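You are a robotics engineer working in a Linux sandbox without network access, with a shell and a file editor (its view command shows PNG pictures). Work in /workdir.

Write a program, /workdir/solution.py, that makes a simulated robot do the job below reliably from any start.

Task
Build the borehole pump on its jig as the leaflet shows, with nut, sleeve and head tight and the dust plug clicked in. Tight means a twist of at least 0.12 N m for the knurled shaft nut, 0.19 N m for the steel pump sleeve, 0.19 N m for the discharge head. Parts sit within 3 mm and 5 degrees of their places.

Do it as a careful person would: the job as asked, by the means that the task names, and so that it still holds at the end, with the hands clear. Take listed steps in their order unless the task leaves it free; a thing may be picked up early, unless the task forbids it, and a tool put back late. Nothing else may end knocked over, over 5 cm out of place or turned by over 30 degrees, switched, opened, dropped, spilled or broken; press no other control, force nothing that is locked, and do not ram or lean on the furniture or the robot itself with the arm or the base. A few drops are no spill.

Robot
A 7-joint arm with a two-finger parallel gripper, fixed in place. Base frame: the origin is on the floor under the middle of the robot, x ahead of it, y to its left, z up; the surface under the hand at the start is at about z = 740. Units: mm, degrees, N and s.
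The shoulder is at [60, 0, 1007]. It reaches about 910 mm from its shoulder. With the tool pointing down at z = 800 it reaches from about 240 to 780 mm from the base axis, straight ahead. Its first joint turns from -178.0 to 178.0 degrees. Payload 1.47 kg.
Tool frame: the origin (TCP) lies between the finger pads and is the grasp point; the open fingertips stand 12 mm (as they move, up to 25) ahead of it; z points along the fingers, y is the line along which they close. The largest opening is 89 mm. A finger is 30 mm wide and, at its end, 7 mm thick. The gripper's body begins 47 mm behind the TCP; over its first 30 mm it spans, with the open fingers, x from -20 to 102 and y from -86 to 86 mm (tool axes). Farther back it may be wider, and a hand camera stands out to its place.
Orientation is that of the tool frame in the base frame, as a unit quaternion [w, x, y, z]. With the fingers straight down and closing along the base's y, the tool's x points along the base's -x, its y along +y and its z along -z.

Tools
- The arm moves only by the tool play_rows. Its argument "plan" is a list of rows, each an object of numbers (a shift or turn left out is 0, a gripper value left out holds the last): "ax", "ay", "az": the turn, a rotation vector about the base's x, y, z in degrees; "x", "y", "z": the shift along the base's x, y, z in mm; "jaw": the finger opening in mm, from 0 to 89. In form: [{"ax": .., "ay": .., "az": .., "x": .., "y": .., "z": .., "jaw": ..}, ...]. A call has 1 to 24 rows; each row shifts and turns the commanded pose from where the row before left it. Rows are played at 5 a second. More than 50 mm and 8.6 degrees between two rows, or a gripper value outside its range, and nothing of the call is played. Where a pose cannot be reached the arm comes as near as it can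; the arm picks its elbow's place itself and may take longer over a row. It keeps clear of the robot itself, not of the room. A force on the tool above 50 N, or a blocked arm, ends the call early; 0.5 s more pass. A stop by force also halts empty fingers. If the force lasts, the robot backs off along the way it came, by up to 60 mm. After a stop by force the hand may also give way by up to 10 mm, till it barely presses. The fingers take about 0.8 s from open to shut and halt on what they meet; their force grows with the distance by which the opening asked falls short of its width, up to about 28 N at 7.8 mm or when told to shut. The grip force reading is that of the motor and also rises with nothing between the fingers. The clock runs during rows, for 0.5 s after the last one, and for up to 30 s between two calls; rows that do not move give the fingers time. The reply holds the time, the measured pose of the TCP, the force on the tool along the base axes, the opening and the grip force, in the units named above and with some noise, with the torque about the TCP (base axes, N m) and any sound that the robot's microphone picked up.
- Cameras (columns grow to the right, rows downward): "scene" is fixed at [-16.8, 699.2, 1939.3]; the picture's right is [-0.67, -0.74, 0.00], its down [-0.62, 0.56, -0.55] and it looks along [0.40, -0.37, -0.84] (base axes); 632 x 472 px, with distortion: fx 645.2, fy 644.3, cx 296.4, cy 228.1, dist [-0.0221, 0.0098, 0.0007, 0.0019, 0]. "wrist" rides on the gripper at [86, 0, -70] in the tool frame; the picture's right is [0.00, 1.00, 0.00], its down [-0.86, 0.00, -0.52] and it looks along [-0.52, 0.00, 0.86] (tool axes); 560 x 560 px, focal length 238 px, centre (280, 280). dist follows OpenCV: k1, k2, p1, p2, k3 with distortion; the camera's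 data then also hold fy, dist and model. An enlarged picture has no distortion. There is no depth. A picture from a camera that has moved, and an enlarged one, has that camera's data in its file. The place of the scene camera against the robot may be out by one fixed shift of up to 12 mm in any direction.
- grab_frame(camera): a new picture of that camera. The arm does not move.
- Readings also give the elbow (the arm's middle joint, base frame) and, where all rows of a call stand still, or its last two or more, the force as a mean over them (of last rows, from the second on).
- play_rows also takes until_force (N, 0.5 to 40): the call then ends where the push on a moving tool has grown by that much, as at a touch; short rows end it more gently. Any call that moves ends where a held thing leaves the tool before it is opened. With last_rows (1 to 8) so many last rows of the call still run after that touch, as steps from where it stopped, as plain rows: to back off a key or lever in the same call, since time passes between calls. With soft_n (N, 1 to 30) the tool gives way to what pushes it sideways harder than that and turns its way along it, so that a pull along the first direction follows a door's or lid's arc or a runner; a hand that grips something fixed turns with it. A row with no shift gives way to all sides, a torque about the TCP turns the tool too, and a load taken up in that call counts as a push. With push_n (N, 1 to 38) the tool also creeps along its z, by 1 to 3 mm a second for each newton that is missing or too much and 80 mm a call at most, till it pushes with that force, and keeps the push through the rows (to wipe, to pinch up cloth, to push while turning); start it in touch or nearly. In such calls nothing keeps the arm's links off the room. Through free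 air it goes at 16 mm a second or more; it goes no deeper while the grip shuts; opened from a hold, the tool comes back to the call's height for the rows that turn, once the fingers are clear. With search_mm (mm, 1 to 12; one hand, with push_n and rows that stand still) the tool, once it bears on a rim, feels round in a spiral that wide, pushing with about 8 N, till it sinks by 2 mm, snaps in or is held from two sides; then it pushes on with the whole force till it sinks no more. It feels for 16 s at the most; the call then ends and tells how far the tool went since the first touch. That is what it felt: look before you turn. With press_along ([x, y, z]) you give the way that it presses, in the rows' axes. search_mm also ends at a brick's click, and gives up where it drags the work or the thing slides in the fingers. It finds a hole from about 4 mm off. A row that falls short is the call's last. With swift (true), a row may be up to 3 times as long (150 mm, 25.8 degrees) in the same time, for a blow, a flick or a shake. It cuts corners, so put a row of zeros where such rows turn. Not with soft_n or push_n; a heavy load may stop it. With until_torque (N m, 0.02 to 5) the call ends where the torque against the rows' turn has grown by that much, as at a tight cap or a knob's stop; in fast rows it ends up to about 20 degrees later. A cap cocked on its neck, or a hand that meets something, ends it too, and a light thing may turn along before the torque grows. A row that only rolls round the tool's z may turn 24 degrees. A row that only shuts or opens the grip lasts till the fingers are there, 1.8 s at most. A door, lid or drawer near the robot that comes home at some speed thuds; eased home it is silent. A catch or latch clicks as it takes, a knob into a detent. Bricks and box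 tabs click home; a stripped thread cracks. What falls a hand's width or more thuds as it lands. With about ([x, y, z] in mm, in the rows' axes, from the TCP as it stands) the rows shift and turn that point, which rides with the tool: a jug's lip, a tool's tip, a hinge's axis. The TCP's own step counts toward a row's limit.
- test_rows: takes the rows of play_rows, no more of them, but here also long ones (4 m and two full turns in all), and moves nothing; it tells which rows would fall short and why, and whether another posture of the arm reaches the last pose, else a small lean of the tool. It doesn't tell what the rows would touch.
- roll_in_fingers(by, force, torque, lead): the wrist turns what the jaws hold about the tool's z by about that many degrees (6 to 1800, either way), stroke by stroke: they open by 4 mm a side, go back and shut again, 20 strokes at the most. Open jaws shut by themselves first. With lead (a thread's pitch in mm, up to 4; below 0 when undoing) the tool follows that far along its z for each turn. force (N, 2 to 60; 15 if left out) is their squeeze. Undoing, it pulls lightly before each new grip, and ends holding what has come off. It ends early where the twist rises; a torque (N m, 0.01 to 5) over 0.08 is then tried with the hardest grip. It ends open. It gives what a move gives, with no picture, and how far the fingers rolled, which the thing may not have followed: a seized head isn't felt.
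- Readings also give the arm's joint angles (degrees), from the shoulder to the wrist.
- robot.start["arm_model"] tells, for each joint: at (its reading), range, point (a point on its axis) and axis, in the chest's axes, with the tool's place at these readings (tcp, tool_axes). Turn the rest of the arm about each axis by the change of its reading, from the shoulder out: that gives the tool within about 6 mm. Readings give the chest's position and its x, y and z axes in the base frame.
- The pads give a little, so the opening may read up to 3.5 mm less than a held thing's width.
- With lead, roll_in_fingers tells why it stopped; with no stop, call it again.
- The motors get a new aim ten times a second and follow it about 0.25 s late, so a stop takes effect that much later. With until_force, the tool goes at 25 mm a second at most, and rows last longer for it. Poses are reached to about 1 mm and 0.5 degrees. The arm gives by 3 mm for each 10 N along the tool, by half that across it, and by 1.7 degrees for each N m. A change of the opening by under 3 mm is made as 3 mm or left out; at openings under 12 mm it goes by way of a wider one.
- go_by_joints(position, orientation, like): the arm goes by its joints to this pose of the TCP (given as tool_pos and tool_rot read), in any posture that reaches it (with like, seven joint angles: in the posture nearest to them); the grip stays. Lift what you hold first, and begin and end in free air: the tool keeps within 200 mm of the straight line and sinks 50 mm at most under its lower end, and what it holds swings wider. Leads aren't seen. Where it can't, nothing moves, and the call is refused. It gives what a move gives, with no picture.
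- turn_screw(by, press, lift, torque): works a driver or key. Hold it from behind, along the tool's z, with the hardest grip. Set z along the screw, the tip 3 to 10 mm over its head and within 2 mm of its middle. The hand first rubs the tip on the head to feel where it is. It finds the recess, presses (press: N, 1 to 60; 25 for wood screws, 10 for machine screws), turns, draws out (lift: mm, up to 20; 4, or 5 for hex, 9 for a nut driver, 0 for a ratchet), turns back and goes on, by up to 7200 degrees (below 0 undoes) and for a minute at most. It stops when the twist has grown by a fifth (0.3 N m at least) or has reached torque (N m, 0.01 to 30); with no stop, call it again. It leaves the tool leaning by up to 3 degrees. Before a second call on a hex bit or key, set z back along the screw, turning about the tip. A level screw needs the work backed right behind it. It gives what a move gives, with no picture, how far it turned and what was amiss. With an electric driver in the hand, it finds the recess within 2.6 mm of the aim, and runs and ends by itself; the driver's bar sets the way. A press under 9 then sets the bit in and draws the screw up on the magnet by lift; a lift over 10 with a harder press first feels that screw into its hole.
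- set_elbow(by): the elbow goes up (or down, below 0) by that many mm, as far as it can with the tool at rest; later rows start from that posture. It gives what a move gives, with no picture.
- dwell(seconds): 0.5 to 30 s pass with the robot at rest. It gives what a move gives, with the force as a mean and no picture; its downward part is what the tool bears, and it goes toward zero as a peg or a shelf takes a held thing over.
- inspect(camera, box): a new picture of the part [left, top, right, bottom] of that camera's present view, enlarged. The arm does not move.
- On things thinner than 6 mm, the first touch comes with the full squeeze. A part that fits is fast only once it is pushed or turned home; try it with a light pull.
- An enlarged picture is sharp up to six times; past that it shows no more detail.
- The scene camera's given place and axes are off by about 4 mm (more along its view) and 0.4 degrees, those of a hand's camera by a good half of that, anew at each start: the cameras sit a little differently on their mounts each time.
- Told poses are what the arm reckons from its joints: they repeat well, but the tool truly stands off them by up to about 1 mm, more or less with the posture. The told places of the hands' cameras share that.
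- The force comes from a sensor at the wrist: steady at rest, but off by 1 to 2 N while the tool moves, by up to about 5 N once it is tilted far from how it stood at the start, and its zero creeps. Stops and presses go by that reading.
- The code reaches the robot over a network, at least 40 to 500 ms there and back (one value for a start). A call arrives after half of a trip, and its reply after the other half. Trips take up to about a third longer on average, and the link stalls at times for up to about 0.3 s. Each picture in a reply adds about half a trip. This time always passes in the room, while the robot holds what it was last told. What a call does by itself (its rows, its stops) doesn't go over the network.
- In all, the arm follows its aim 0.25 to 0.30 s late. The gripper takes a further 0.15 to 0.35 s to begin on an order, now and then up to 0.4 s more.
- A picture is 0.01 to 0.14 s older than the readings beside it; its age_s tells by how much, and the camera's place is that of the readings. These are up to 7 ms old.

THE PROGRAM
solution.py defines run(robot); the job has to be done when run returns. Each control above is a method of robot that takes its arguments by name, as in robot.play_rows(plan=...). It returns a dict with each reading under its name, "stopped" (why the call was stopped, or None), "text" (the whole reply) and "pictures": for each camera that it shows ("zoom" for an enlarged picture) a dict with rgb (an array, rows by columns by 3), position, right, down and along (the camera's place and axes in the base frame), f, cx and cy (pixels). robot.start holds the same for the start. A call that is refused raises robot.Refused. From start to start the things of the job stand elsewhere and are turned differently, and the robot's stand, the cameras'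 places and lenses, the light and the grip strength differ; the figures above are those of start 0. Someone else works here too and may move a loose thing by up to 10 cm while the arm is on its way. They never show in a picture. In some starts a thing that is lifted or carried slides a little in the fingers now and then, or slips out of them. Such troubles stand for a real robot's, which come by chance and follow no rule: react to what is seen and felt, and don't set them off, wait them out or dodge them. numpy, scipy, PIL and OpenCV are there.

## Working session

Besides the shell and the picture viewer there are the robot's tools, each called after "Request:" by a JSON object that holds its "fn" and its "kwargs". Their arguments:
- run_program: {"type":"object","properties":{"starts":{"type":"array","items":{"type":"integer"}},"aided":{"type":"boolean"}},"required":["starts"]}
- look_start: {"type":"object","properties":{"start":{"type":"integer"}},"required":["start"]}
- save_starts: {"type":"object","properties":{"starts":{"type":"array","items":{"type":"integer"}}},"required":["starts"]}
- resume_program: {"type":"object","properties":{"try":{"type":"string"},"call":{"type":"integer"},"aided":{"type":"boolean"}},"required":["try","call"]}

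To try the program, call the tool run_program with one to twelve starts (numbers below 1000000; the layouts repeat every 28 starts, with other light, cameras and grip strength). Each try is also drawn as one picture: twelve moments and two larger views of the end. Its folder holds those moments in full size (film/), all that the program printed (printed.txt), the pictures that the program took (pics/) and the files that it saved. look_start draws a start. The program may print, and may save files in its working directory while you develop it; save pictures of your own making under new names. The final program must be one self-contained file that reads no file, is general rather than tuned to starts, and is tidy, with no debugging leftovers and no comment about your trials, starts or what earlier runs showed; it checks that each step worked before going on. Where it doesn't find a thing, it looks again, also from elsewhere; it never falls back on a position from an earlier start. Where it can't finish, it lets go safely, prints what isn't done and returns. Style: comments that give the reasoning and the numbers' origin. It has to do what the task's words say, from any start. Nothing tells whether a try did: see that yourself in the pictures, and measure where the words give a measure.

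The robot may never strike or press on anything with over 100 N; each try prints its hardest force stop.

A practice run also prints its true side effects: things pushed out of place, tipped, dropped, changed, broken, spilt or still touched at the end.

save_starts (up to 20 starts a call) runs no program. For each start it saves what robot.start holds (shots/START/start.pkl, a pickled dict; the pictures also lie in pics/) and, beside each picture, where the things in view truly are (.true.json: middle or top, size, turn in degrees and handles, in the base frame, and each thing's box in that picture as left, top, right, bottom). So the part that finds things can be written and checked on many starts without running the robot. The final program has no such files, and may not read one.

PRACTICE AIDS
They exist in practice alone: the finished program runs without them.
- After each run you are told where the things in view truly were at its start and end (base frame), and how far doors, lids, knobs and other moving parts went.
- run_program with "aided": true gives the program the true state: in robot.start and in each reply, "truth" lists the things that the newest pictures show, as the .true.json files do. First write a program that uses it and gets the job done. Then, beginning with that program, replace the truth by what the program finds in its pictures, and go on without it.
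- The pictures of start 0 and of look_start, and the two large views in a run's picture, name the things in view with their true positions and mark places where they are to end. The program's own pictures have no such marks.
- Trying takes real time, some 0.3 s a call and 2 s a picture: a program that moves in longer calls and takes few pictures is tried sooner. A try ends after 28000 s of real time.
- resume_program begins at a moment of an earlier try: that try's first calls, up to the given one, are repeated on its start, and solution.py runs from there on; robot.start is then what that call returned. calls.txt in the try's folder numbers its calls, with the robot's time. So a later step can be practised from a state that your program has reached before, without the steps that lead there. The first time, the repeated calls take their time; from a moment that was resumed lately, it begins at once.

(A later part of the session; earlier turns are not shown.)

```bash
cd /workdir/dev; cat m4_find.py m5_plan.py m6b_grip.py
```

```text
# --------------------------------------------------------------------------------------
# Finding things on the green table
# --------------------------------------------------------------------------------------

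# How each kind looks from above, as means and spreads of: its blob's width and length (mm),
# the share of the blob that is solid, and its brightness, redness and blueness as log
# ratios to the table. Brass and steel spread widely because they mirror the lamp.
LOOKS = {
    "screen": ((63, 66, 0.4, 0.0, 0.18, 0.11), (3, 5, 0.12, 0.3, 0.08, 0.06)),
    "bowl": ((56, 59, 0.9, 0.04, 0.27, 0.16), (3, 5, 0.08, 0.12, 0.06, 0.05)),
    "impeller": ((46, 47, 1.0, 0.37, 0.32, 0.03), (3, 4, 0.08, 0.15, 0.07, 0.07)),
    "diffuser": ((55, 58, 0.9, -0.63, 0.28, 0.15), (3, 5, 0.08, 0.22, 0.06, 0.05)),
    "nut": ((24, 27, 1.0, 0.25, 0.31, -0.15), (2.5, 4, 0.1, 0.35, 0.12, 0.22)),
    "seat": ((57, 61, 1.0, 0.48, 0.3, 0.12), (3, 5, 0.08, 0.15, 0.07, 0.05)),
    "poppet": ((29, 31, 1.0, -0.18, -0.1, 0.55), (3, 4, 0.1, 0.15, 0.12, 0.12)),
    "sleeve": ((62, 147, 0.8, 0.05, 0.23, 0.12), (9, 12, 0.2, 0.3, 0.08, 0.06)),
    "head": ((62, 65, 0.97, 0.25, 0.37, -0.3), (3, 5, 0.1, 0.3, 0.12, 0.2)),
    "plug": ((37, 39, 1.0, -0.33, 1.0, 0.1), (3, 4, 0.08, 0.25, 0.3, 0.08)),
}
PLATE = vec(50, 60, 8)      # half length, half width and thickness of the jig's blue plate
GRID = 5.0                  # mm, cells of the table map
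GRID_ORIGIN, GRID_SHAPE = vec(0, -1000), (260, 400)


@dataclass(eq=False)
class Thing:
    """Something loose on the table. An "unknown" one is only known by its blob's size."""
    kind: str
    pose: Pose
    score: float = 0.0
    size: tuple = (0.0, 0.0)

    @property
    def middle(self):
        return self.pose.p + self.pose.axis * HEIGHT.get(self.kind, 0) / 2

    @property
    def stands(self):
        return lean_of(self.pose.axis) < 15


def table_tint(view):
    """The picture as log ratios to the table's colour, which cancels light and colour cast."""
    logs = np.log(cv2.GaussianBlur(view.rgb.astype(np.float32), (0, 0), 0.8) + 6)
    green = logs[..., 1] - (logs[..., 0] + logs[..., 2]) / 2
    return logs - np.median(logs[green >= 0.6 * np.percentile(green, 90)], axis=0)


def foreign_pixels(tint):
    """Pixels that are not bare table: off its hue, or on an edge, since steel mirrors green.
    A grey thing is off by 0.3, and the table's own mottling stays under half the limits."""
    hue = np.hypot(tint[..., 0] - tint[..., 1], tint[..., 2] - tint[..., 1])
    edges = cv2.morphologyEx(tint[..., 1], cv2.MORPH_GRADIENT, np.ones((3, 3), np.uint8))
    return (hue > 0.2) | (edges > 0.22)


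def grown(mask, pixels):
    return cv2.dilate(mask.astype(np.uint8), np.ones((2 * pixels + 1,) * 2, np.uint8)) > 0


def box_corners(low, high):
    return np.stack(np.meshgrid(*zip(low, high)), -1).reshape(-1, 3)


def silhouette(view, solids):
    """The pixels that some convex solids, each given by its corners, cover."""
    mask = np.zeros(view.rgb.shape[:2], np.uint8)
    for corners in solids:
        pixels = np.clip(view.project(corners), -2e4, 2e4)
        cv2.fillConvexPoly(mask, cv2.convexHull(np.round(pixels).astype(np.int32)), 1)
    return mask > 0


def rectangle_round(view, mask, height):
    """Middle, width, length and heading of the smallest rectangle round a mask's pixels."""
    hull = cv2.convexHull(np.argwhere(mask)[:, ::-1].astype(np.int32))
    outline = view.on_plane(hull, height)[:, :2].astype(np.float32)
    middle, (a, b), heading = cv2.minAreaRect(outline)
    return vec(*middle, TABLE), min(a, b), max(a, b), heading + (90 if b > a else 0)


def lying(kind, middle, heading):
    """The pose of a part that lies on its side with its axis along `heading`."""
    axes = turn([0, 0, heading]) @ turn([0, 90, 0])
    return Pose(vec(*middle[:2], TABLE + RADIUS[kind]) - axes[:, 2] * HEIGHT[kind] / 2, axes)


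def table_freedoms(pose):
    """How a part can move on the table: one that lies can also swivel."""
    swivel = [] if lean_of(pose.axis) < 10 else [3 * UP]
    return freedoms_of(shifts=[vec(3, 0, 0), vec(0, 3, 0)], turns=swivel)


def identify(view, tint, foreign, blob):
    """The part that a blob shows, by its looks and then by its edges; None for a stain."""
    middle, width, length, heading = rectangle_round(view, blob, TABLE + 12)
    colour = np.median(tint[blob], 0) - np.median(tint[grown(blob, 15) & ~foreign], 0)
    hull = cv2.convexHull(np.argwhere(blob).astype(np.int32))
    looks = vec(width, length, blob.sum() / max(cv2.contourArea(hull), 1), colour[1],
                colour[0] - colour[1], colour[2] - colour[1])
    if width < 8 or math.hypot(*looks[4:]) < 0.1:
        return None
    best = Thing("unknown", Pose(middle, turn([0, 0, heading])), 0.0, (length, width))
    for kind, (mean, spread) in LOOKS.items():
        oddness = np.sum(((looks - mean) / spread) ** 2)
        if oddness < 16:
            lies = kind == "sleeve"
            height = RADIUS[kind] if lies else HEIGHT[kind] * 0.45
            middle = rectangle_round(view, blob, TABLE + height)[0]
            guess = lying(kind, middle, heading) if lies else Pose(middle)
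            pose, score = fit_part(view, kind, [guess], table_freedoms(guess), 6)
            score += 0.3 - 0.02 * oddness
            if score > max(best.score, 0.4):
                best = Thing(kind, pose, score)
    return best


class Scene:
    """What is known of the table: the jig, the loose things, the leaflet and bare places."""

    def __init__(self):
        self.jig = None
        self.fitted = []        # (kind, pose) of the parts on the jig
        self.things = []
        self.bare = np.zeros(GRID_SHAPE, bool)
        self.paper = np.zeros(GRID_SHAPE, bool)
        cells = np.indices(GRID_SHAPE).transpose(1, 2, 0) * GRID + GRID_ORIGIN
        self.cells = np.dstack([cells, np.full(GRID_SHAPE, TABLE)])

    def pump_top(self):
        return max([TABLE + 43] + [pose.p[2] + HEIGHT[kind] for kind, pose in self.fitted])

    def jig_solids(self):
        """The plate, the pump and the shaft, each 2 mm oversize for blur and the camera's error."""
        def column(radius, top):
            return np.r_[ring(radius, PLATE[2], 16), ring(radius, top, 16)]
        solids = (box_corners(-PLATE * (1, 1, 0) - 2, PLATE + 2),
                  column(32.5, self.pump_top() - TABLE), column(9, HEIGHT["jig"] + 2))
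        return [self.jig.apply(corners) for corners in solids]

    def find_jig(self, view):
        """The jig's plate is a dark blue rectangle in a blob far smaller than the leaflet."""
        tint = table_tint(view)
        count, labels = cv2.connectedComponents(foreign_pixels(tint).astype(np.uint8))
        blue = (tint[..., 2] - tint[..., 1] > 0.22) & (tint[..., 2] - tint[..., 0] > 0.06)
        blue = cv2.morphologyEx(blue.astype(np.uint8), cv2.MORPH_OPEN, np.ones((5, 5), np.uint8)) > 0
        for label in range(1, count):
            blob = labels == label
            if (blob & blue).sum() > max(2000, 0.25 * blob.sum()):
                middle, width, length, heading = rectangle_round(view, blob & blue, TABLE + PLATE[2])
                if max(abs(width - 2 * PLATE[0]), abs(length - 2 * PLATE[1])) < 10:
                    self.jig = Pose(middle, turn([0, 0, wrap(heading - 90, 180)]))

    def update(self, view):
        """Take in a picture from above: forget what is gone, add what is new."""
        tint = table_tint(view)
        foreign = foreign_pixels(tint)
        hand = silhouette(view, [view.tool.apply(box_corners(low - 2, high + 2))
                                 for low, high in hand_boxes(view.opening)[:7]])
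        jig = silhouette(view, self.jig_solids() if self.jig else [])
        unseen = np.pad(hand[2:-2, 2:-2], 2, constant_values=True)
        bare = ~foreign & ~unseen & ~jig
        self.bare |= self.mapped(view, bare)
        self.things = [thing for thing in self.things if not self.gone(view, bare, thing)]
        loose = foreign & ~hand & ~jig
        count, labels, stats, _ = cv2.connectedComponentsWithStats(grown(loose, 1).astype(np.uint8))
        for label in np.flatnonzero(stats[1:, cv2.CC_STAT_AREA] > 100) + 1:
            blob = (labels == label) & loose
            paper = blob & (tint[..., 1] > 0.15)
            if blob.sum() > 12000 and np.mean(tint[blob][:, 1] > 0.15) > 0.4 \
                    and rectangle_round(view, paper, TABLE)[1] > 90:
                self.paper |= self.mapped(view, paper)
            elif not (grown(blob, 2) & unseen).any():
                self.add(identify(view, tint, foreign, blob))

    def mapped(self, view, mask):
        """A picture's mask on the table map."""
        pixels = view.project(self.cells).astype(np.float32)
        return cv2.remap(mask.astype(np.uint8), pixels[..., 0], pixels[..., 1], cv2.INTER_NEAREST) > 0

    @staticmethod
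    def gone(view, bare, thing):
        """Whether bare table shows where a good share of a thing's upper edge should be."""
        if thing.kind == "unknown":
            points = thing.pose.apply(ring(thing.size[1] / 4, 10, 24))
        elif not thing.stands:
            points = thing.pose.apply(np.outer(np.linspace(0.1, 0.9, 24) * HEIGHT[thing.kind], UP))
        else:
            points = thing.pose.apply(ring(*max(OUTLINE[thing.kind]), 24))
        pixels = np.clip(np.round(view.project(points)).astype(int), 0, WRIST_SIZE - 1)
        return np.mean(~grown(~bare, 3)[pixels[:, 1], pixels[:, 0]]) > 0.4

    def add(self, new):
        """Of two sightings at one place the later one counts, unless it is clearly poorer."""
        if new is None:
            return
        rivals = [old for old in self.things
                  if np.linalg.norm((old.middle - new.middle)[:2])
                  < 0.8 * max(RADIUS.get(old.kind, 20), RADIUS.get(new.kind, 20))]
        if all(new.score >= old.score - (0.1 if old.kind == new.kind else 0) for old in rivals):
            self.things = [old for old in self.things if old not in rivals] + [new]

    def leaflet_foot(self):
        """The two ends of the leaflet's front edge: the longest side of its footprint that
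        faces the robot. Its picture covers more table than it stands on, so bare cells carve it."""
        footprint = cv2.morphologyEx((self.paper & ~self.bare).astype(np.uint8), cv2.MORPH_OPEN,
                                     np.ones((2, 2), np.uint8)) > 0
        if footprint.sum() < 50:
            return None
        hull = cv2.convexHull(self.cells[footprint][:, :2].astype(np.float32))
        corners = cv2.approxPolyDP(hull, 1.5 * GRID, True)[:, 0].astype(float)
        ends = np.stack([corners, np.roll(corners, -1, axis=0)], 1)
        return max(ends, key=lambda e: np.dot(unit(e[0] - SHOULDER[:2]), (e[0] - e[1])[::-1] * (1, -1)))


# --------------------------------------------------------------------------------------
# Keeping clear of things
# --------------------------------------------------------------------------------------

AMPLE = 40.0        # mm; more room than this is not told apart


@dataclass
class Block:
    """An obstacle: a column on a rectangle of half sizes `half`, widened by `rounding`.
    Fingers pass a `fitting` one by design, so only the rest of the hand has to avoid it."""
    foot: Pose
    top: float
    half: tuple = (0.0, 0.0)
    rounding: float = 0.0
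    fitting: bool = False

    def distance(self, points):
        outside = np.abs((points - self.foot.p) @ self.foot.R[:, :2]) - self.half
        beside = np.linalg.norm(np.maximum(outside, 0), axis=1) + np.minimum(outside.max(1), 0) \
            - self.rounding
        above = points[:, 2] - self.top
        return np.where((beside > 0) & (above > 0), np.hypot(beside, above), np.maximum(beside, above))


def block_of(thing):
    foot = Pose(vec(*thing.middle[:2], TABLE))
    if thing.kind == "unknown":
        # Nothing here is taller than it is long.
        return Block(thing.pose, TABLE + min(thing.size[0], 62), np.divide(thing.size, 2))
    radius, height = RADIUS[thing.kind], HEIGHT[thing.kind]
    if abs(thing.pose.axis[2]) > 0.9:
        return Block(foot, TABLE + height, rounding=radius)
    return Block(Pose(foot.p, turn([0, 0, heading_of(thing.pose.axis)])), TABLE + 2 * radius,
                 (height / 2, radius))


def blocks_of(scene, without=None, fitting=False):
    """Everything on the table as obstacles; `fitting` lets the fingers work on the pump."""
    blocks = [block_of(thing) for thing in scene.things if thing is not without]
    if scene.jig:
        blocks += [Block(scene.jig, TABLE + BOLT_TOP, PLATE[:2]),
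                   Block(scene.jig, scene.pump_top(), rounding=30.5, fitting=fitting),
                   Block(scene.jig, TABLE + HEIGHT["jig"], rounding=7, fitting=fitting)]
    ends = scene.leaflet_foot()
    if ends is not None:
        # The leaflet is 270 mm high and leans back by 33 degrees; these steps enclose it.
        along = ends[1] - ends[0]
        edge = Pose(vec(*ends.mean(0), TABLE), turn([0, 0, heading_of(along) - 90]))
        back = np.sign(edge.R[:, 0] @ (edge.p - SHOULDER))
        for step in range(8):
            depth = 340 - 20 * step
            blocks.append(Block(edge * Pose(vec(back * (335 - depth / 2), 0, 0)), TABLE + 35 * (step + 1),
                                (depth / 2, np.linalg.norm(along) / 2 + 15)))
    return blocks


@lru_cache(maxsize=None)
def hand_points(opening):
    """Points on the hand's surface, the room each needs, and which belong to the fingers."""
    points, is_finger = [], []
    for index, (low, high) in enumerate(hand_boxes(opening)):
        spacing = 7 if index < 4 else 14
        grid = np.stack(np.meshgrid(*(np.linspace(a, b, math.ceil((b - a) / spacing) + 1)
                                      for a, b in zip(low, high))), -1).reshape(-1, 3)
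        points.append(grid[np.any((grid == low) | (grid == high), axis=1)])
        is_finger += [index < 4] * len(points[-1])
    # The fingers' shape is known to a millimetre or two, the rest of the hand less well.
    return np.concatenate(points), np.where(is_finger, 2.0, 6.0), np.array(is_finger)


def room_for(arm, joints, opening, blocks, load=None):
    """For each posture, the least spare room of the hand, the forearm and a held part."""
    links, axes, tcp, tool = arm.forward(joints)
    local, needed, is_finger = hand_points(round(opening))
    if load is not None:
        local, needed = np.r_[local, load], np.r_[needed, np.full(len(load), 2.0)]
        is_finger = np.r_[is_finger, np.ones(len(load), bool)]
    # Wrist and forearm are under 100 mm thick: a chain of balls, with 10 mm to spare.
    balls = [tcp - tool[:, :, 2] * back for back in (165, 205, 247)] \
        + [links[:, 4] - axes[:, 4] * back for back in range(0, 340, 45)]
    points = np.concatenate([local @ tool.transpose(0, 2, 1) + tcp[:, None], np.stack(balls, 1)], 1)
    needed, is_finger = np.r_[needed, np.full(len(balls), 60.0)], np.r_[is_finger, [False] * len(balls)]
    lowest = points[..., 2] - needed
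    room = np.minimum(np.where(is_finger, lowest + 1, lowest) - TABLE + AMPLE * is_finger, AMPLE)
    room[is_finger & (points[..., 2] < TABLE + 1.5)] = -1
    for block in blocks:
        reach = math.hypot(*block.half) + block.rounding + AMPLE + needed
        near = (lowest < block.top + AMPLE) & (np.abs(points[..., 0] - block.foot.p[0]) < reach) \
            & (np.abs(points[..., 1] - block.foot.p[1]) < reach) & ~(is_finger & block.fitting)
        room[near] = np.minimum(room[near], block.distance(points[near]) - needed[np.nonzero(near)[1]])
    return room.min(1)


def rate(arm, poses, opening, blocks, lift):
    """The cost of working at each pose, coming down from `lift` mm above; inf if it can't be."""
    joints, awkward = arm.solve(poses + [pose.shifted(lift * UP) for pose in poses])
    cost = np.maximum(awkward[:len(poses)], awkward[len(poses):])
    reached = np.isfinite(cost)
    if reached.any():
        room = room_for(arm, joints[:len(poses)][reached], opening, blocks)
        cost[reached] += np.where(room > 0, 12 * np.exp(-np.maximum(room, 0) / 5), np.inf)
    return cost


def route(arm, start, start_joints, goal, opening, blocks, load):
    """A way from one pose to another: up, across in short swings of the joints, and down.

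    Returns the poses at the height of travel with their joint angles, for the lowest height
    that leaves ample room, or None. Far poses are drawn in where the arm can't rise over them."""
    def raised(pose, height):
        trials = [Pose(vec(*pose.p[:2], max(pose.p[2], height)) - inward * level(azimuth_of(pose.p)),
                       pose.R) for inward in range(0, 200, 25)]
        awkward = arm.solve(trials)[1]
        return trials[np.argmin(awkward + np.arange(len(trials)))] if np.isfinite(awkward).any() else None

    best, best_room = None, 5.0
    for height in (900, 960, 1010, 1060, 1110, 1160):
        first = start if start.p[2] >= height else raised(start, height)
        last = goal if goal.p[2] >= height else raised(goal, height)
        if first is None or last is None:
            continue
        # Swings this short keep the tool well within the bounds that go_by_joints accepts.
        count = math.ceil(max(np.linalg.norm(last.p - first.p) / 420, 1e-9,
                              abs(orientation_terms(last)[2] - orientation_terms(first)[2]) / 110))
        stops = [blend(first, last, i / count) for i in range(count + 1)]
        # Obstacles are columns, so a plumb ramp is as free as its lower end; others are checked.
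        ramps = [blend(low, high, share) for low, high in ((start, first), (goal, last))
                 for share in (0.25, 0.5, 0.75) if np.linalg.norm((high.p - low.p)[:2]) > 1]
        joints, awkward = arm.solve(stops + ramps)
        if first is start:
            joints[0], awkward[0] = start_joints, 0
        if not np.isfinite(awkward).all():
            continue
        swings = np.concatenate([np.linspace(a, b, 12) for a, b in zip(joints, joints[1:count + 1])])
        room = room_for(arm, np.r_[swings, joints[count + 1:]], opening, blocks, load)
        if np.all(room[len(swings):] > 0) and room[:len(swings)].min() > best_room:
            best, best_room = (stops, joints[:count + 1]), room[:len(swings)].min()
            if best_room > AMPLE - 5:
                break
    return best


# --------------------------------------------------------------------------------------
# Grips
# --------------------------------------------------------------------------------------

# Width between the jaws, and how high over the part's foot the fingers' lowest corner stays:
# above the spigot, the flange or the vanes, so that it clears whatever the part nests in.
GRIPS = {"screen": (60, 6), "bowl": (54, 7), "impeller": (19, 13), "diffuser": (54, 5.5),
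         "nut": (22, 3), "seat": (54, 8), "poppet": (12, 13.5), "sleeve": (60, 106),
         "head": (60, 6), "plug": (34, 8)}
APPROACH, RELEASE = 10, 8       # mm that the jaws open beyond the part's width
HOVER = 55                      # mm over a grip, enough to clear the tallest small part
# Tilts of the hand. Upright, its palm would land on the shaft, which sticks out up to 143 mm.
TILTS = (0, 20, 35, 47, 53, 58, 62)


def grip_on(kind, heading, tilt):
    """The tool's pose for gripping a part that stands at the origin. A tilted hand holds it
    with the pads' lower corner, so that the fingers stay off the table."""
    width, low = GRIPS[kind]
    axes, tip = hand_axes(heading, tilt), finger_tip(width)
    anchor = axes @ vec(-np.clip(tilt / 3, -9, 9), 0, tip - 6)
    corner = axes @ vec(-15 * np.sign(tilt), 0, tip)
    return Pose(vec(-anchor[0], -anchor[1], low - corner[2]), axes)


def grip_across(kind, roll, tilt):
    """The tool's pose for gripping a tube at the origin round its middle. The fingertips pass
    its axis by 10 mm, or by less when the hand is rolled and one finger is nearer the table."""
    axes = hand_axes(roll, tilt)
    anchor = axes @ vec(0, 0, finger_tip(GRIPS[kind][0]) - 10 + abs(roll) / 6)
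    return Pose(HEIGHT[kind] / 2 * UP - anchor, axes)


# A way to grip is (name, the part's pose, the tool's pose). Ways of one name hold the part
# alike, so they cost the same when it is set down.

def ways_from_above(thing, tilts):
    return [(tilt, thing.pose, Pose(thing.pose.p) * grip_on(thing.kind, heading, tilt))
            for tilt in tilts for heading in range(0, 360, 10)]


def ways_across(thing, top=None):
    """Grips round a tube's middle. Either end of a lying one may be meant to become its top,
    unless the direction `top` says which."""
    if thing.stands:
        poses, rolls = spun(thing.pose), [0]
    else:
        poses = [lying(thing.kind, thing.middle, heading_of(thing.pose.axis) + half) for half in (0, 180)]
        poses, rolls = [pose for pose in poses if top is None or pose.axis @ top > 0], range(-30, 31, 10)
    return [((roll, tilt), pose, pose * grip_across(thing.kind, roll, tilt))
            for pose in poses for roll in rolls for tilt in (50, 60, 70, 80, 90)]


def spun(pose, pitch=10):
    """A pose at all turns about its own axis."""
    return [Pose(pose.p, pose.R @ turn([0, 0, spin])) for spin in range(0, 360, pitch)]
```

```bash
cd /workdir/dev; cat m7_job.py m8_pick.py dbg.py
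```

```text
# --------------------------------------------------------------------------------------
# The job
# --------------------------------------------------------------------------------------

class Trouble(Exception):
    """A step went wrong, in a way that another attempt may mend."""


# Where the camera hovers to survey the table: (distance from the shoulder, azimuth).
SURVEY = [(560, 0), (560, 22), (560, -22), (560, -48), (360, -45), (360, 0), (360, 45), (560, 48),
          (800, 48), (800, 28), (800, 8), (800, -10), (800, -28), (800, -46)]
# Views of the jig for calibration: (heading off the azimuth, tilt, TCP height over the shaft).
JIG_VIEWS = [(0, 20, 150), (100, 25, 90), (-100, 25, 90), (-120, 0, 45), (0, 0, 45), (120, 0, 45),
             (100, 47, 50), (50, 47, 50), (-50, 47, 50), (-100, 47, 50)]

SEEN = 0.3          # edge score; a part fits at 0.4 to 0.7, a wrong place stays near 0.15
WIDTH_ERROR = 4.0   # mm; the pads give, so that the opening may read 3.5 mm short


@dataclass(frozen=True)
class Step:
    """One part of the leaflet. Heights are those of its foot over the table: `foot` at home,
    `touch` where it first bears on a thread or a snap. A thread has a `lead` and a `torque`."""
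    kind: str
    foot: float
    touch: float = None
    lead: float = 0.0
    torque: float = 0.0


# The torques are a good half over what the task asks, to cover the wrist sensor's drift.
STEPS = [Step("screen", 14),
         *[Step(kind, foot + 25 * stage) for stage in range(4)
           for kind, foot in (("bowl", 40), ("impeller", 45), ("diffuser", 55))],
         Step("nut", 145, 152.8, 1.25, 0.2), Step("seat", 140), Step("poppet", 161),
         Step("sleeve", 32.5, 37.2, 1.5, 0.3), Step("head", 162.5, 165.5, 1.5, 0.3),
         Step("plug", 194.7, 196)]


class Builder:
    def __init__(self, robot):
        self.robot = robot
        self.arm, self.hand, self.scene = Arm(robot.start), Hand(robot), Scene()
        self.held = None        # (kind, pose in the tool frame) of the part in the fingers
        self.dropped_at = None  # where the hand was when it lost a part
        self.sleeve_top = None  # which way the sleeve's upper end points, once that is known

    # Moving about

    def load_points(self):
        if self.held is None:
            return None
        kind, pose = self.held
        return pose.apply(np.concatenate([ring(RADIUS[kind], height, 16)
                                          for height in np.linspace(0, HEIGHT[kind], 4)]))

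    def check_grip(self):
        """The jaws are told to shut, so they close in as soon as the part has left them."""
        if self.held and self.hand.reply["stopped"]:
            self.hand.pause()
        if self.held and self.hand.opening < GRIPS[self.held[0]][0] - WIDTH_ERROR:
            kind, self.held = self.held[0], None
            self.dropped_at = self.hand.pose.p
            raise Trouble(f"the {kind} slipped out of the fingers")

    def after_motion(self):
        """In free air a stop means that something was met or lost."""
        stopped = self.hand.reply["stopped"]
        self.check_grip()
        if stopped:
            raise Trouble(f"the move ended early: {stopped}")

    def move(self, *targets, **options):
        self.hand.move(*targets, **options)
        self.after_motion()

    def travel(self, goal):
        way = route(self.arm, self.hand.aim, self.hand.joints, goal, self.hand.opening,
                    blocks_of(self.scene), self.load_points())
        if way is None:
            raise Trouble("no free way")
        stops, joints = way
        if np.linalg.norm(stops[0].p - self.hand.aim.p) > 1:
            self.move(stops[0])
        for stop, posture in zip(stops[1:], joints[1:]):
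            try:
                self.hand.swing(stop, posture)
            except self.robot.Refused:
                self.hand.move(stop)
            self.after_motion()
        if np.linalg.norm(goal.p - self.hand.aim.p) > 1:
            self.move(goal)

    # Looking

    def look_down(self, point, height=410):
        """A picture of half a metre of table from straight above, or as nearly as the arm reaches.
        The hand tilts by 15 degrees only, so that its fingers stay at the picture's rim."""
        azimuth = azimuth_of(point)
        radius = np.clip(np.linalg.norm((point - SHOULDER)[:2]), 340, 750)
        axes = hand_axes(azimuth, 15)
        camera = vec(*SHOULDER[:2], TABLE + height) + radius * level(azimuth)
        self.travel(Pose(camera - axes @ CAMERA.p, axes))
        return self.hand.look(vec(*point[:2], TABLE), 0.6 * height)

    def survey_points(self):
        return [SHOULDER + radius * level(azimuth) for radius, azimuth in SURVEY]

    def find_jig(self):
        for height in (410, 470):
            for point in self.survey_points():
                self.scene.find_jig(self.look_down(point, height))
                if self.scene.jig:
                    return
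        raise Trouble("the jig was not found")

    def calibrate(self):
        """The camera sits millimetres off its told place, more than the fits allow. Views of
        the jig from all round and from near and far give both its true mount and the jig."""
        views, matches = [], []
        for heading, tilt, height in JIG_VIEWS:
            jig = self.scene.jig
            tip = jig.p + HEIGHT["jig"] * UP
            self.travel(Pose(tip + height * UP, hand_axes(azimuth_of(tip) + heading, tilt)))
            for point, radius in ((jig.p + 20 * UP, 75), (tip - 8 * UP, 20))[:1 if height > 60 else 2]:
                views.append(self.hand.look(point, radius))
                matches.append(match_jig(views[-1], self.scene.jig))
                self.hand.mount, self.scene.jig, _ = adjust_bundle(views, matches, self.scene.jig)
        matches = [match_jig(view, self.scene.jig) for view in views]
        self.hand.mount, self.scene.jig, errors = adjust_bundle(views, matches, self.scene.jig)
        print('cal', self.hand.mount.p, rotvec(self.hand.mount.R), self.scene.jig.p, heading_of(self.scene.jig.R[:, 0]), errors)  # DBG

    def survey(self):
        for point in [self.scene.jig.p] + self.survey_points()[1:]:
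            self.scene.update(self.look_down(point))

    def search(self, kind, near):
        """Look for a kind of part round a place, then over the table from other viewpoints."""
        around = [near] + [near + 170 * level(heading) for heading in range(0, 360, 90)]
        views = [(point, 410) for point in around] \
            + [(point + shift, height) for shift, height in ((vec(-40, 70, 0), 450), (vec(30, -60, 0), 370))
               for point in self.survey_points()]
        for point, height in views:
            self.scene.update(self.look_down(point, height))
            if any(thing.kind == kind for thing in self.scene.things):
                return
        raise Trouble(f"no {kind} was found")

    # Planning grips

    def entry_height(self):
        return max(self.scene.pump_top(), TABLE + HEIGHT["jig"]) + 8

    def on_pump(self, pose):
        return np.linalg.norm((pose.p - self.scene.jig.p)[:2]) < 15

    def work_costs(self, tools, part, opening, without=None):
        """What it costs to take or leave a part with the tool at each of these poses."""
        fitting = self.on_pump(part)
        lift = max(self.entry_height() - part.p[2], 30) if fitting else HOVER
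        return rate(self.arm, tools, opening, blocks_of(self.scene, without, fitting), lift)

    def best_place(self, kind, held, targets, without=None):
        """The cheapest of the poses at which a held part may be left: (cost, pose)."""
        cost = self.work_costs([target * held.inverse() for target in targets], targets[0],
                               GRIPS[kind][0] + RELEASE, without)
        return cost.min(), targets[cost.argmin()]

    def best_way(self, thing, ways, targets):
        """The cheapest grip that also serves to leave the thing at a target: (cost, way)."""
        cost = self.work_costs([tool for _, _, tool in ways], thing.pose,
                               GRIPS[thing.kind][0] + APPROACH, thing)
        later = {}
        for i in np.flatnonzero(np.isfinite(cost)):
            name, pose, tool = ways[i]
            if name not in later:
                later[name] = self.best_place(thing.kind, tool.inverse() * pose, targets, thing)[0]
            cost[i] += later[name]
        return cost.min(), ways[cost.argmin()]

    def stations(self, without=None):
        """Bare places within easy reach, well apart, those with the most room first."""
        places = np.array([vec(*SHOULDER[:2], TABLE) + radius * level(azimuth)
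                           for radius in range(380, 621, 30) for azimuth in range(-55, 56, 4)])
        room = np.min([block.distance(places) for block in blocks_of(self.scene, without)], axis=0)
        bare = cv2.erode(self.scene.bare.astype(np.uint8), np.ones((17, 17), np.uint8))
        room *= bare[tuple(np.round((places[:, :2] - GRID_ORIGIN) / GRID).astype(int).T)]
        # The forearm needs room beside the pump as well; beyond that, near is quick.
        off_jig = np.linalg.norm(places - self.scene.jig.p, axis=1)
        merit = np.minimum(room, 130) - np.abs(off_jig - 280) / 10
        chosen = []
        for i in np.argsort(-merit):
            if room[i] > 50 and all(np.linalg.norm(places[i] - other) > 90 for other in chosen):
                chosen.append(places[i])
        return chosen[:6]

    # Taking hold and letting go

    def close_up(self, kind, pose):
        return self.hand.look(pose.apply(HEIGHT[kind] / 2 * UP),
                              math.hypot(RADIUS[kind], HEIGHT[kind] / 2) + 12)

    def sight(self, thing, tool, span):
        """Look at a thing from where the hand is, and shift a grip on it to where it is now."""
        view = self.close_up(thing.kind, thing.pose)
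        pose, score = fit_part(view, thing.kind, [thing.pose], table_freedoms(thing.pose), span)
        dbg(view, thing.kind, pose, 'sight', score, pose.p - thing.pose.p)  # DBG
        if score < SEEN:
            raise Trouble(f"the {thing.kind} is not where it was")
        motion = Pose(pose.p - thing.pose.p) if thing.stands else pose * thing.pose.inverse()
        thing.pose = pose
        return motion * tool

    def pick(self, thing, way):
        """Take a thing and lift it. It is looked at twice on the way, as it may have been moved."""
        kind, width = thing.kind, GRIPS[thing.kind][0]
        _, thing.pose, tool = way
        lift = max(self.entry_height() - thing.pose.p[2], 30) if self.on_pump(thing.pose) else HOVER
        print('  pick', kind, thing.pose.p, way[0])  # DBG
        self.travel(tool.shifted(lift * UP))
        self.hand.set_jaws(width + APPROACH)
        tool = self.sight(thing, tool, 8)
        self.move(tool.shifted(lift * UP))
        self.move(tool, stride=5, until_force=5)
        centred = self.sight(thing, tool, 4)
        if np.linalg.norm(centred.p - tool.p) > 1:
            self.move(centred)
        self.hand.set_jaws(0)
        if abs(self.hand.opening - width) > WIDTH_ERROR:
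            self.hand.set_jaws(width + APPROACH)
            raise Trouble(f"the jaws did not close on the {kind}")
        # The jaws centre the part between them.
        held = self.hand.pose.inverse() * thing.pose
        self.held = kind, held.shifted(-held.apply(HEIGHT[kind] / 2 * UP) * (0, 1, 0))
        self.scene.things = [other for other in self.scene.things if other is not thing]
        self.move(self.hand.aim.shifted(lift * UP), stride=15)

    def measure_held(self):
        """Find the part in the fingers: it can slide along the pads and pivot between them."""
        kind, held = self.held
        tool, pose = self.hand.pose, self.hand.pose * held
        view = self.close_up(kind, pose)
        x, y, z = tool.R.T
        freedoms = freedoms_of(shifts=[2 * x, 0.7 * y, 2 * z], turns=[2 * y, 0.3 * x, 0.3 * z])
        others = [("jig", self.scene.jig)]
        fitted, score = fit_part(view, kind, [pose], freedoms, 4, others)
        pads = tool.apply(vec(0, 0, 15))
        slid = [Pose(pads - sag * UP, turn(pitch * y)) * pose.shifted(-pads)
                for sag in (-3, 0, 3, 6, 9) for pitch in (-12, -6, 0, 6, 12)]
        far, far_score = fit_part(view, kind, slid, freedoms, 9, others)
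        if far_score > score + 0.04:
            fitted, score = far, far_score
        dbg(view, kind, fitted, 'held', score, far_score, fitted.p - pose.p, rotvec(fitted.R @ pose.R.T))  # DBG
        if score < SEEN:
            raise Trouble(f"the {kind} is not seen in the fingers")
        self.held = kind, tool.inverse() * fitted

    def hover(self, targets, lift):
        """Carry the part over the best of the targets; returns that target."""
        kind, held = self.held
        cost, target = self.best_place(kind, held, targets)
        if not np.isfinite(cost):
            raise Trouble(f"the {kind} can't be put down with this grip")
        self.travel(target.shifted(lift * UP) * held.inverse())
        self.move(target.shifted(lift * UP) * held.inverse())
        return target

    def lower(self, target, beyond=4):
        """Lower the part onto a target until it bears; returns how far above that it stands.
        A stop comes a quarter of a second late, so the last millimetres are crept."""
        grip = self.held[1].inverse()
        above = (self.hand.aim * self.held[1]).p[2] - target.p[2]
        self.move(target.shifted(above * UP) * grip)
        if above < 9 or not self.hand.move(target.shifted(7 * UP) * grip, stride=5, until_force=5):
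            self.hand.move(target.shifted(-beyond * UP) * grip, stride=1.5, until_force=5)
        self.check_grip()
        print('  lower', (self.hand.pose * self.held[1]).p - target.p, self.hand.force)  # DBG
        return (self.hand.pose * self.held[1]).p[2] - target.p[2]

    def release(self, rise):
        width, self.held = GRIPS[self.held[0]][0], None
        self.hand.set_jaws(width + RELEASE)
        self.move(self.hand.aim.shifted(rise * UP), stride=15)

    def set_down(self, targets):
        """Leave the held part on the table at one of the targets; returns it as a thing."""
        kind = self.held[0]
        target = self.hover(targets, 25)
        self.measure_held()
        if self.lower(target, beyond=10) > 4:
            self.move(self.hand.aim.shifted(20 * UP))
            raise Trouble(f"something is in the way of the {kind}")
        self.scene.things.append(Thing(kind, target))
        self.release(HOVER)
        return self.scene.things[-1]

    def put_aside(self):
        """Stand the held part on a bare place."""
        kind, held = self.held
        for station in self.stations():
            if np.isfinite(self.best_place(kind, held, spun(Pose(station)))[0]):
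                return self.set_down(spun(Pose(station)))
        raise Trouble(f"there is no room to put the {kind} down")

    # Getting a part into the right grip

    def transfer(self, thing, ways, targets_at):
        """Move a thing to a bare place; `targets_at` gives its possible poses there."""
        for station in self.stations(thing):
            targets = targets_at(station)
            cost, way = self.best_way(thing, ways, targets) if targets else (np.inf, None)
            if np.isfinite(cost):
                self.pick(thing, way)
                return self.set_down(targets)
        return None

    def lay_sleeve_down(self, thing):
        """Lay the sleeve where the hand can take it again from either end."""
        def targets_at(station):
            poses = [lying("sleeve", station, heading) for heading in range(0, 360, 15)]
            cost = self.work_costs([pose * grip_across("sleeve", 0, 70) for pose in poses], Pose(station),
                                   GRIPS["sleeve"][0] + APPROACH, thing)
            both = cost + np.roll(cost, len(poses) // 2)
            return [pose for pose, c in zip(poses, both) if np.isfinite(c) and c < both.min() + 2]

        top, self.sleeve_top = self.sleeve_top, None
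        laid = self.transfer(thing, ways_across(thing), targets_at)
        if laid is None:
            raise Trouble("the sleeve can't be laid down")
        if top is not None:
            self.sleeve_top = laid.pose.R @ thing.pose.R.T @ top

    def locate(self, kind, worth):
        """The part of a kind that is cheapest to take, freshly seen from above."""
        for _ in range(4):
            if self.dropped_at is not None or all(thing.kind != kind for thing in self.scene.things):
                self.search(kind, self.scene.jig.p if self.dropped_at is None else self.dropped_at)
                self.dropped_at = None
            old = min((thing for thing in self.scene.things if thing.kind == kind), key=worth)
            self.scene.update(self.look_down(old.middle))
            for thing in self.scene.things:
                if thing.kind == kind and np.linalg.norm(thing.middle - old.middle) < 30:
                    return thing
        raise Trouble(f"the {kind} keeps moving")

    def fetch(self, step, targets):
        """Take a part in a grip that fits it to the pump, by way of a bare place if need be."""
        def direct(thing):
            if not thing.stands:
                return np.inf, None
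            # Threads are turned about the tool's axis, so they need an upright hand.
            return self.best_way(thing, ways_from_above(thing, (0,) if step.lead else TILTS), targets)

        def standing(station):
            return spun(Pose(station))

        thing = self.locate(step.kind, lambda thing: direct(thing)[0])
        for _ in range(4):
            upside_down = step.kind == "sleeve" and self.sleeve_top is not None and self.sleeve_top[2] < -0.5
            cost, way = direct(thing)
            if np.isfinite(cost) and not upside_down:
                return self.pick(thing, way)
            if step.kind != "sleeve" or (thing.stands and not upside_down):
                if not self.transfer(thing, ways_from_above(thing, TILTS), standing):
                    break
            elif not thing.stands and self.transfer(thing, ways_across(thing, self.sleeve_top), standing):
                self.sleeve_top = None
            else:
                self.lay_sleeve_down(thing)
            thing = self.scene.things[-1]
        raise Trouble(f"the {step.kind} is out of reach")

    # Fitting a part to the pump

    def insert(self, step, targets):
        """Bring the held part down to where it first bears. If it lands on a rim, which is at
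        least 4 mm higher, it is measured again and tried a little to each side."""
        target = self.hover(targets, self.entry_height() - targets[0].p[2])
        for attempt, (offset, spin) in enumerate(PROBES):
            self.measure_held()
            above = self.lower(Pose(target.p + offset, target.R @ turn([0, 0, spin])))
            if above < 2.3:
                return above
            self.move(self.hand.aim.shifted(6 * UP))
        self.withdraw()
        self.put_aside()
        raise Trouble(f"the {step.kind} does not go on")

    def withdraw(self):
        """Lift the held part straight off the pump."""
        rise = self.entry_height() - (self.hand.aim * self.held[1]).p[2]
        self.move(self.hand.aim.shifted(max(rise, 5) * UP), stride=5, until_force=15)

    def screw(self, step):
        """Turn the held part until it is tight. Each stroke loses a little, so half as many
        turns again as the thread needs are allowed before it counts as not caught."""
        allowed = 1.5 * 360 * (step.touch - step.foot) / step.lead + 360
        self.held = None
        while allowed > 90:
            self.hand.read(self.robot.roll_in_fingers(by=min(allowed, 1800), force=20, lead=step.lead,
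                                                      torque=step.torque))
            self.hand.aim = self.hand.pose
            allowed -= max(self.hand.reply["fingers rolled"], 90)
            print('  roll', self.hand.reply["fingers rolled"], self.hand.pose.p)  # DBG
            if "torque asked for" in (self.hand.reply["stopped"] or ""):
                return True
        return False

    def press_plug(self, step):
        """Push the plug home with the closed fingertips, no harder than it takes to snap."""
        tips = vec(*self.scene.jig.p[:2], TABLE + step.touch + HEIGHT["plug"] + finger_tip(0))
        tool = Pose(tips, hand_axes(azimuth_of(tips), 0))
        self.travel(tool.shifted(15 * UP))
        self.hand.set_jaws(0)
        self.hand.move(tool.shifted(-4 * UP), stride=1.5, until_force=3)
        clicked = False
        for push in (24, 34):
            if not clicked:
                self.hand.play([self.hand.aim] * 16, push_n=push)
                self.hand.aim = self.hand.pose
                clicked = any(sound in str(self.hand.reply.get("heard")) for sound in ("snap", "click"))
        self.move(self.hand.aim.shifted(40 * UP))
        self.hand.set_jaws(60)
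        return clicked

    def seen_on_pump(self, kind, home, heights):
        """A part's pose on the pump's axis, searched at these heights over its home."""
        view = self.hand.look(home.apply(HEIGHT[kind] * 0.7 * UP), math.hypot(RADIUS[kind], HEIGHT[kind] / 2) + 12)
        freedoms = freedoms_of(shifts=np.diag([1.5, 1.5, 2]), turns=np.eye(3)[:2] * 2)
        pose, score = fit_part(view, kind, [home.shifted(height * UP) for height in heights], freedoms, 3,
                               [("jig", self.scene.jig)])
        dbg(view, kind, pose, 'placed', score, pose.p - home.p, lean_of(pose.axis))  # DBG
        return pose if score > SEEN else None

    def fit(self, step):
        """One attempt at one step of the leaflet."""
        kind, jig = step.kind, self.scene.jig
        home = Pose(vec(*jig.p[:2], TABLE + step.foot), jig.R)
        bearing = Pose(vec(*jig.p[:2], TABLE + (step.touch or step.foot)), jig.R)
        if self.held is None:
            self.fetch(step, spun(bearing))
        above = self.insert(step, spun(bearing, 60 if kind == "impeller" else 10))
        if kind == "sleeve" and above < -2.3:
            # Only one end takes the jig's thread; the other slides past it, down to the screen.
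            self.withdraw()
            self.put_aside()
            self.sleeve_top = -UP
            return self.fit(step)
        if step.lead:
            fast = self.screw(step)
            self.move(self.hand.aim.shifted(40 * UP), stride=15)
        else:
            self.release(15 if step.foot < 100 else 30)
            fast = kind != "plug" or self.press_plug(step)
        pose = self.seen_on_pump(kind, home, (0, 4))
        self.move(self.hand.aim.shifted(max(self.entry_height() - home.p[2] - 15, 5) * UP))
        if not fast or pose is None or abs(pose.p[2] - home.p[2]) > 2.3 or lean_of(pose.axis) > 3:
            raise RuntimeError(f"the {kind} is not home")
        self.scene.fitted.append((kind, home))

    def build(self):
        self.find_jig()
        self.calibrate()
        self.survey()
        print(collections.Counter(t.kind for t in self.scene.things))  # DBG
        self.carry_on()

    def carry_on(self):
        for step in STEPS[len(self.scene.fitted):]:
            save(self, len(self.scene.fitted))  # DBG
            for attempt in range(6):
                try:
                    self.fit(step)
                    break
                except Trouble as trouble:
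                    print('TROUBLE', self.robot.n, trouble); say('TROUBLE', self.robot.n, str(trouble)[:70])  # DBG
                    if attempt == 5:
                        raise
                    if self.held is None:
                        self.hand.move(self.hand.aim.shifted(HOVER * UP))


PROBES = [(np.zeros(3), 0)] * 2 + [(1.4 * level(heading), spin)
                                   for heading, spin in zip(range(0, 360, 60), (4, -4, 8, -8, 4, -4))]


def run(robot):
    Builder(Counting(robot)).build()
import pickle,time,collections
np.set_printoptions(precision=2, suppress=True, linewidth=170)
NDBG=[0]
import builtins
say=builtins.print
def print(*a,**k):
    with open('log.txt','a') as f: builtins.print(*a,file=f,**k)
def dbg(v,kind,pose,tag,*a,others=()):
    NDBG[0]+=1
    im=(255*(v.rgb[:,:,::-1]/255.)**.7).astype(np.uint8).copy()
    P,T=visible_edges(v,kind,pose,others)
    if len(P):
      for u in v.project(pose.apply(P)): cv2.circle(im,(int(u[0]*16),int(u[1]*16)),20,(255,0,255),-1,cv2.LINE_AA,4)
    cv2.putText(im,'%d %s %s'%(NDBG[0],kind,tag),(5,25),0,.9,(0,255,255),2)
    cv2.imwrite('d%03d.jpg'%NDBG[0],im)
    print('  #%d'%NDBG[0],kind,tag,*[round(x,2) if isinstance(x,float) else x for x in a])
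class Counting:
    def __init__(s,r): s.r=r; s.n=0; s.start=r.start; s.Refused=r.Refused
    def __getattr__(s,k):
        f=getattr(s.r,k)
        def g(**a):
            out=f(**a); s.n+=1; return out
        return g
def plain(o):
    if isinstance(o,(Pose,Thing,Scene,Arm)): return ('O',type(o).__name__,{k:plain(v) for k,v in o.__dict__.items() if k!='cells'})
    if isinstance(o,(list,tuple)): return ('L',type(o).__name__,[plain(v) for v in o])
    return o
def unplain(o):
    if isinstance(o,tuple) and o[0]=='O':
        c=globals()[o[1]]; x=Scene() if c is Scene else c.__new__(c); x.__dict__.update({k:unplain(v) for k,v in o[2].items()}); return x
    if isinstance(o,tuple): return {'list':list,'tuple':tuple}[o[1]](unplain(v) for v in o[2])
    return o
def save(b,name):
    pickle.dump(plain((b.arm,b.scene,b.held,b.hand.mount,b.hand.aim)),open('ck_%s.pkl'%name,'wb')); print('CK',name,'call',b.robot.n,'t',b.hand.reply['t'])
def load(robot,path):
    b=Builder.__new__(Builder); b.robot=Counting(robot); b.hand=Hand(b.robot)
    b.arm,b.scene,b.held,b.hand.mount,b.hand.aim=unplain(pickle.load(open(path,'rb'))); return b
```

```bash
cd /workdir; ls runs | tail -8; ls runs/029_start29 | head -50 | tr '\n' ' '; echo; tail -45 runs/029_start29/log.txt | cut -c1-170; cat dev/tv.py; cat dev/m6_cal.py
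```

```text
024_start28
025_start28
026_start28
027_start28
028_start28
029_start2
029_start29
029_start31
calls.txt ck_0.pkl ck_1.pkl ck_10.pkl ck_11.pkl ck_12.pkl ck_13.pkl ck_14.pkl ck_15.pkl ck_16.pkl ck_2.pkl ck_3.pkl ck_4.pkl ck_5.pkl ck_6.pkl ck_7.pkl ck_8.pkl ck_9.pkl d001.jpg d002.jpg d003.jpg d004.jpg d005.jpg d006.jpg d007.jpg d008.jpg d009.jpg d010.jpg d011.jpg d012.jpg d013.jpg d014.jpg d015.jpg d016.jpg d017.jpg d018.jpg d019.jpg d020.jpg d021.jpg d022.jpg d023.jpg d024.jpg d025.jpg d026.jpg d027.jpg d028.jpg d029.jpg d030.jpg d031.jpg d032.jpg 
  roll 900.0 [595.4  50.1 915.1]
  !! 978.1 None the twist at the wrist rose to the torque asked for [595.   50.2 915.1] 33.9
  roll 242.0 [595.   50.2 915.1]
  #56 nut placed 0.71 [-0.41  0.07 -0.45] 0.52
CK 14 call 426 t 981.2
  pick seat [ 498.46 -171.86  740.  ] 0
  #57 seat sight 0.56 [ 0.46 -0.07  0.  ]
  #58 seat sight 0.57 [-0.05 -0.05  0.  ]
  #59 seat held 0.52 0.52 [-0.22 -0.76  0.21] [-0.05 -0.26 -0.  ]
  lower [ 0.81 -0.27 -0.19] [-0.2 -0.2 -0.1]
  #60 seat placed 0.53 [ 0.22 -0.25 -0.22] 0.32
CK 15 call 451 t 1020.2
  pick poppet [758.68 -44.74 740.  ] 0
  #61 poppet sight 0.46 [0.09 0.45 0.  ]
  #62 poppet sight 0.52 [0.53 0.06 0.  ]
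  #63 poppet held 0.49 0.49 [-0.06 -0.27  0.16] [-0.05  0.25 -0.  ]
  lower [ 0.87 -0.2  -0.14] [0.1 0.2 0.1]
  #64 poppet placed 0.53 [ 0.22 -0.21 -0.66] 0.37
CK 16 call 476 t 1058.0
  pick sleeve [ 679.17 -248.09  770.  ] (10, 60)
  #65 sleeve sight 0.52 [-0.5   0.11 -0.8 ]
  #66 sleeve sight 0.55 [ 0.03 -0.51  0.46]
  #67 sleeve held 0.73 0.74 [ 0.25 -0.87 -0.6 ] [0.11 0.09 0.07]
  lower [0.07 0.57 0.78] [ 2.6 -0.4 -2.1]
  pick sleeve [ 603.1  -230.53  740.  ] 0
  #68 sleeve sight 0.49 [ 1.03 -0.08  0.  ]
  #69 sleeve sight 0.53 [-0.1  0.1  0. ]
  #70 sleeve held 0.54 0.54 [-0.33  0.01 -0.19] [0.01 0.15 0.  ]
  lower [-0.23 -0.03 -0.19] [ 0.  -0.2 -3.2]
  pick sleeve [ 603.1  -230.53  740.  ] 0
  #71 sleeve sight 0.49 [ 0.26 -0.17  0.  ]
  #72 sleeve sight 0.53 [ 0.15 -0.14  0.  ]
  #73 sleeve held 0.54 0.54 [-0.92  0.31  0.06] [0.03 0.24 0.  ]
  lower [-0.42  0.56  0.06] [-0.2 -0.3 -2.9]
  pick sleeve [ 603.1  -230.53  740.  ] 0
  #74 sleeve sight 0.49 [ 0.35 -0.01  0.  ]
  #75 sleeve sight 0.53 [-0.14 -0.    0.  ]
  #76 sleeve held 0.53 0.54 [-0.25  0.13 -0.16] [0.02 0.11 0.  ]
  lower [-0.47 -0.11  0.14] [ 0.1 -0.2 -2.8]
TROUBLE 560 the sleeve is out of reach
TROUBLE 629 no sleeve was found
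TROUBLE 697 no sleeve was found
TROUBLE 765 no sleeve was found
TROUBLE 833 no sleeve was found
TROUBLE 901 no sleeve was found
import json,glob,sys,os
exec(open('/workdir/dev/m1_base.py').read()+open('/workdir/dev/m2_vision.py').read())
sys.path.insert(0,'/workdir'); from mont import mont
np.set_printoptions(precision=2, suppress=True, linewidth=170)
def loadpic(png):
    d=json.load(open(png[:-4]+'.json')); d['rgb']=cv2.imread(png)[:,:,::-1].copy(); return d
def pic(run,i): return loadpic(glob.glob('/workdir/runs/%03d_*/pics/%03d_*.png'%(run,i))[0])
K2=np.array([-1.8,.53,.69,-.19,.12,.89])
def draw(v,kind,pose,others=(),im=None):
    im=(255*(v.rgb[:,:,::-1]/255.)**.7).astype(np.uint8).copy() if im is None else im
    P,T=visible_edges(v,kind,pose,others)
    for u in v.project(pose.apply(P)): cv2.circle(im,(int(u[0]*16),int(u[1]*16)),20,(255,0,255),-1,cv2.LINE_AA,4)
    return im
# --------------------------------------------------------------------------------------
# Calibrating the wrist camera on the jig
# --------------------------------------------------------------------------------------

def match_jig(view, jig):
    """Model points of the jig with the picture's edge (pixel, normal, weight) for each."""
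    points, tangents = visible_edges(view, "jig", jig)
    pose, _ = slide_to_edges(view, jig, points, tangents, 5)
    # Any rigid change may be needed to lie on the picture; the bundle decides what it means.
    freedoms = freedoms_of(shifts=np.eye(3) * 2, turns=np.diag([0.5, 0.5, 1.0]))
    pose = refine(view, pose, points, tangents, freedoms, float(points[:, 2].mean()))
    pixels, normals = edge_normals(view, pose.apply(points), tangents @ pose.R.T)
    found, weight = nearest_edges(*edge_strength(view, pixels, normals, 5), np.zeros(len(points)), 1.3)
    return points, pixels + normals * found[:, None], normals, weight


def jig_pose(terms):
    return Pose(terms[:3], turn([0, 0, terms[3]]))


def adjust_bundle(views, matches, jig):
    """The camera mount and the jig's pose that explain all views best, and the error in mm."""
    def misfits(terms):
        mount, pose = mount_pose(terms[:6]), jig_pose(terms[6:])
        for view, (points, pixels, normals, weight) in zip(views, matches):
            view.camera = view.told * mount
            world = pose.apply(points)
            size = np.linalg.norm(world - view.camera.p, axis=1) / view.f
            yield np.sum((view.project(world) - pixels) * normals, 1) * size, weight / (weight.sum() + 20)

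    def residuals(terms):
        # A view counts like a dozen independent edges good to 0.3 mm, the arm's own error.
        # The priors are the mount's stated errors and the table's height.
        priors = np.r_[terms[:3] / (2.5, 2.5, 5), terms[3:6] / 0.5, (terms[8] - TABLE) / 1.5]
        return np.concatenate([miss * np.sqrt(12 * share) / 0.3 for miss, share in misfits(terms)]
                              + [priors])

    terms = least_squares(residuals, np.r_[np.zeros(6), jig.p, heading_of(jig.R[:, 0])]).x
    errors = [math.sqrt(np.sum(miss ** 2 * share)) for miss, share in misfits(terms)]
    return mount_pose(terms[:6]), jig_pose(terms[6:]), np.array(errors)
```

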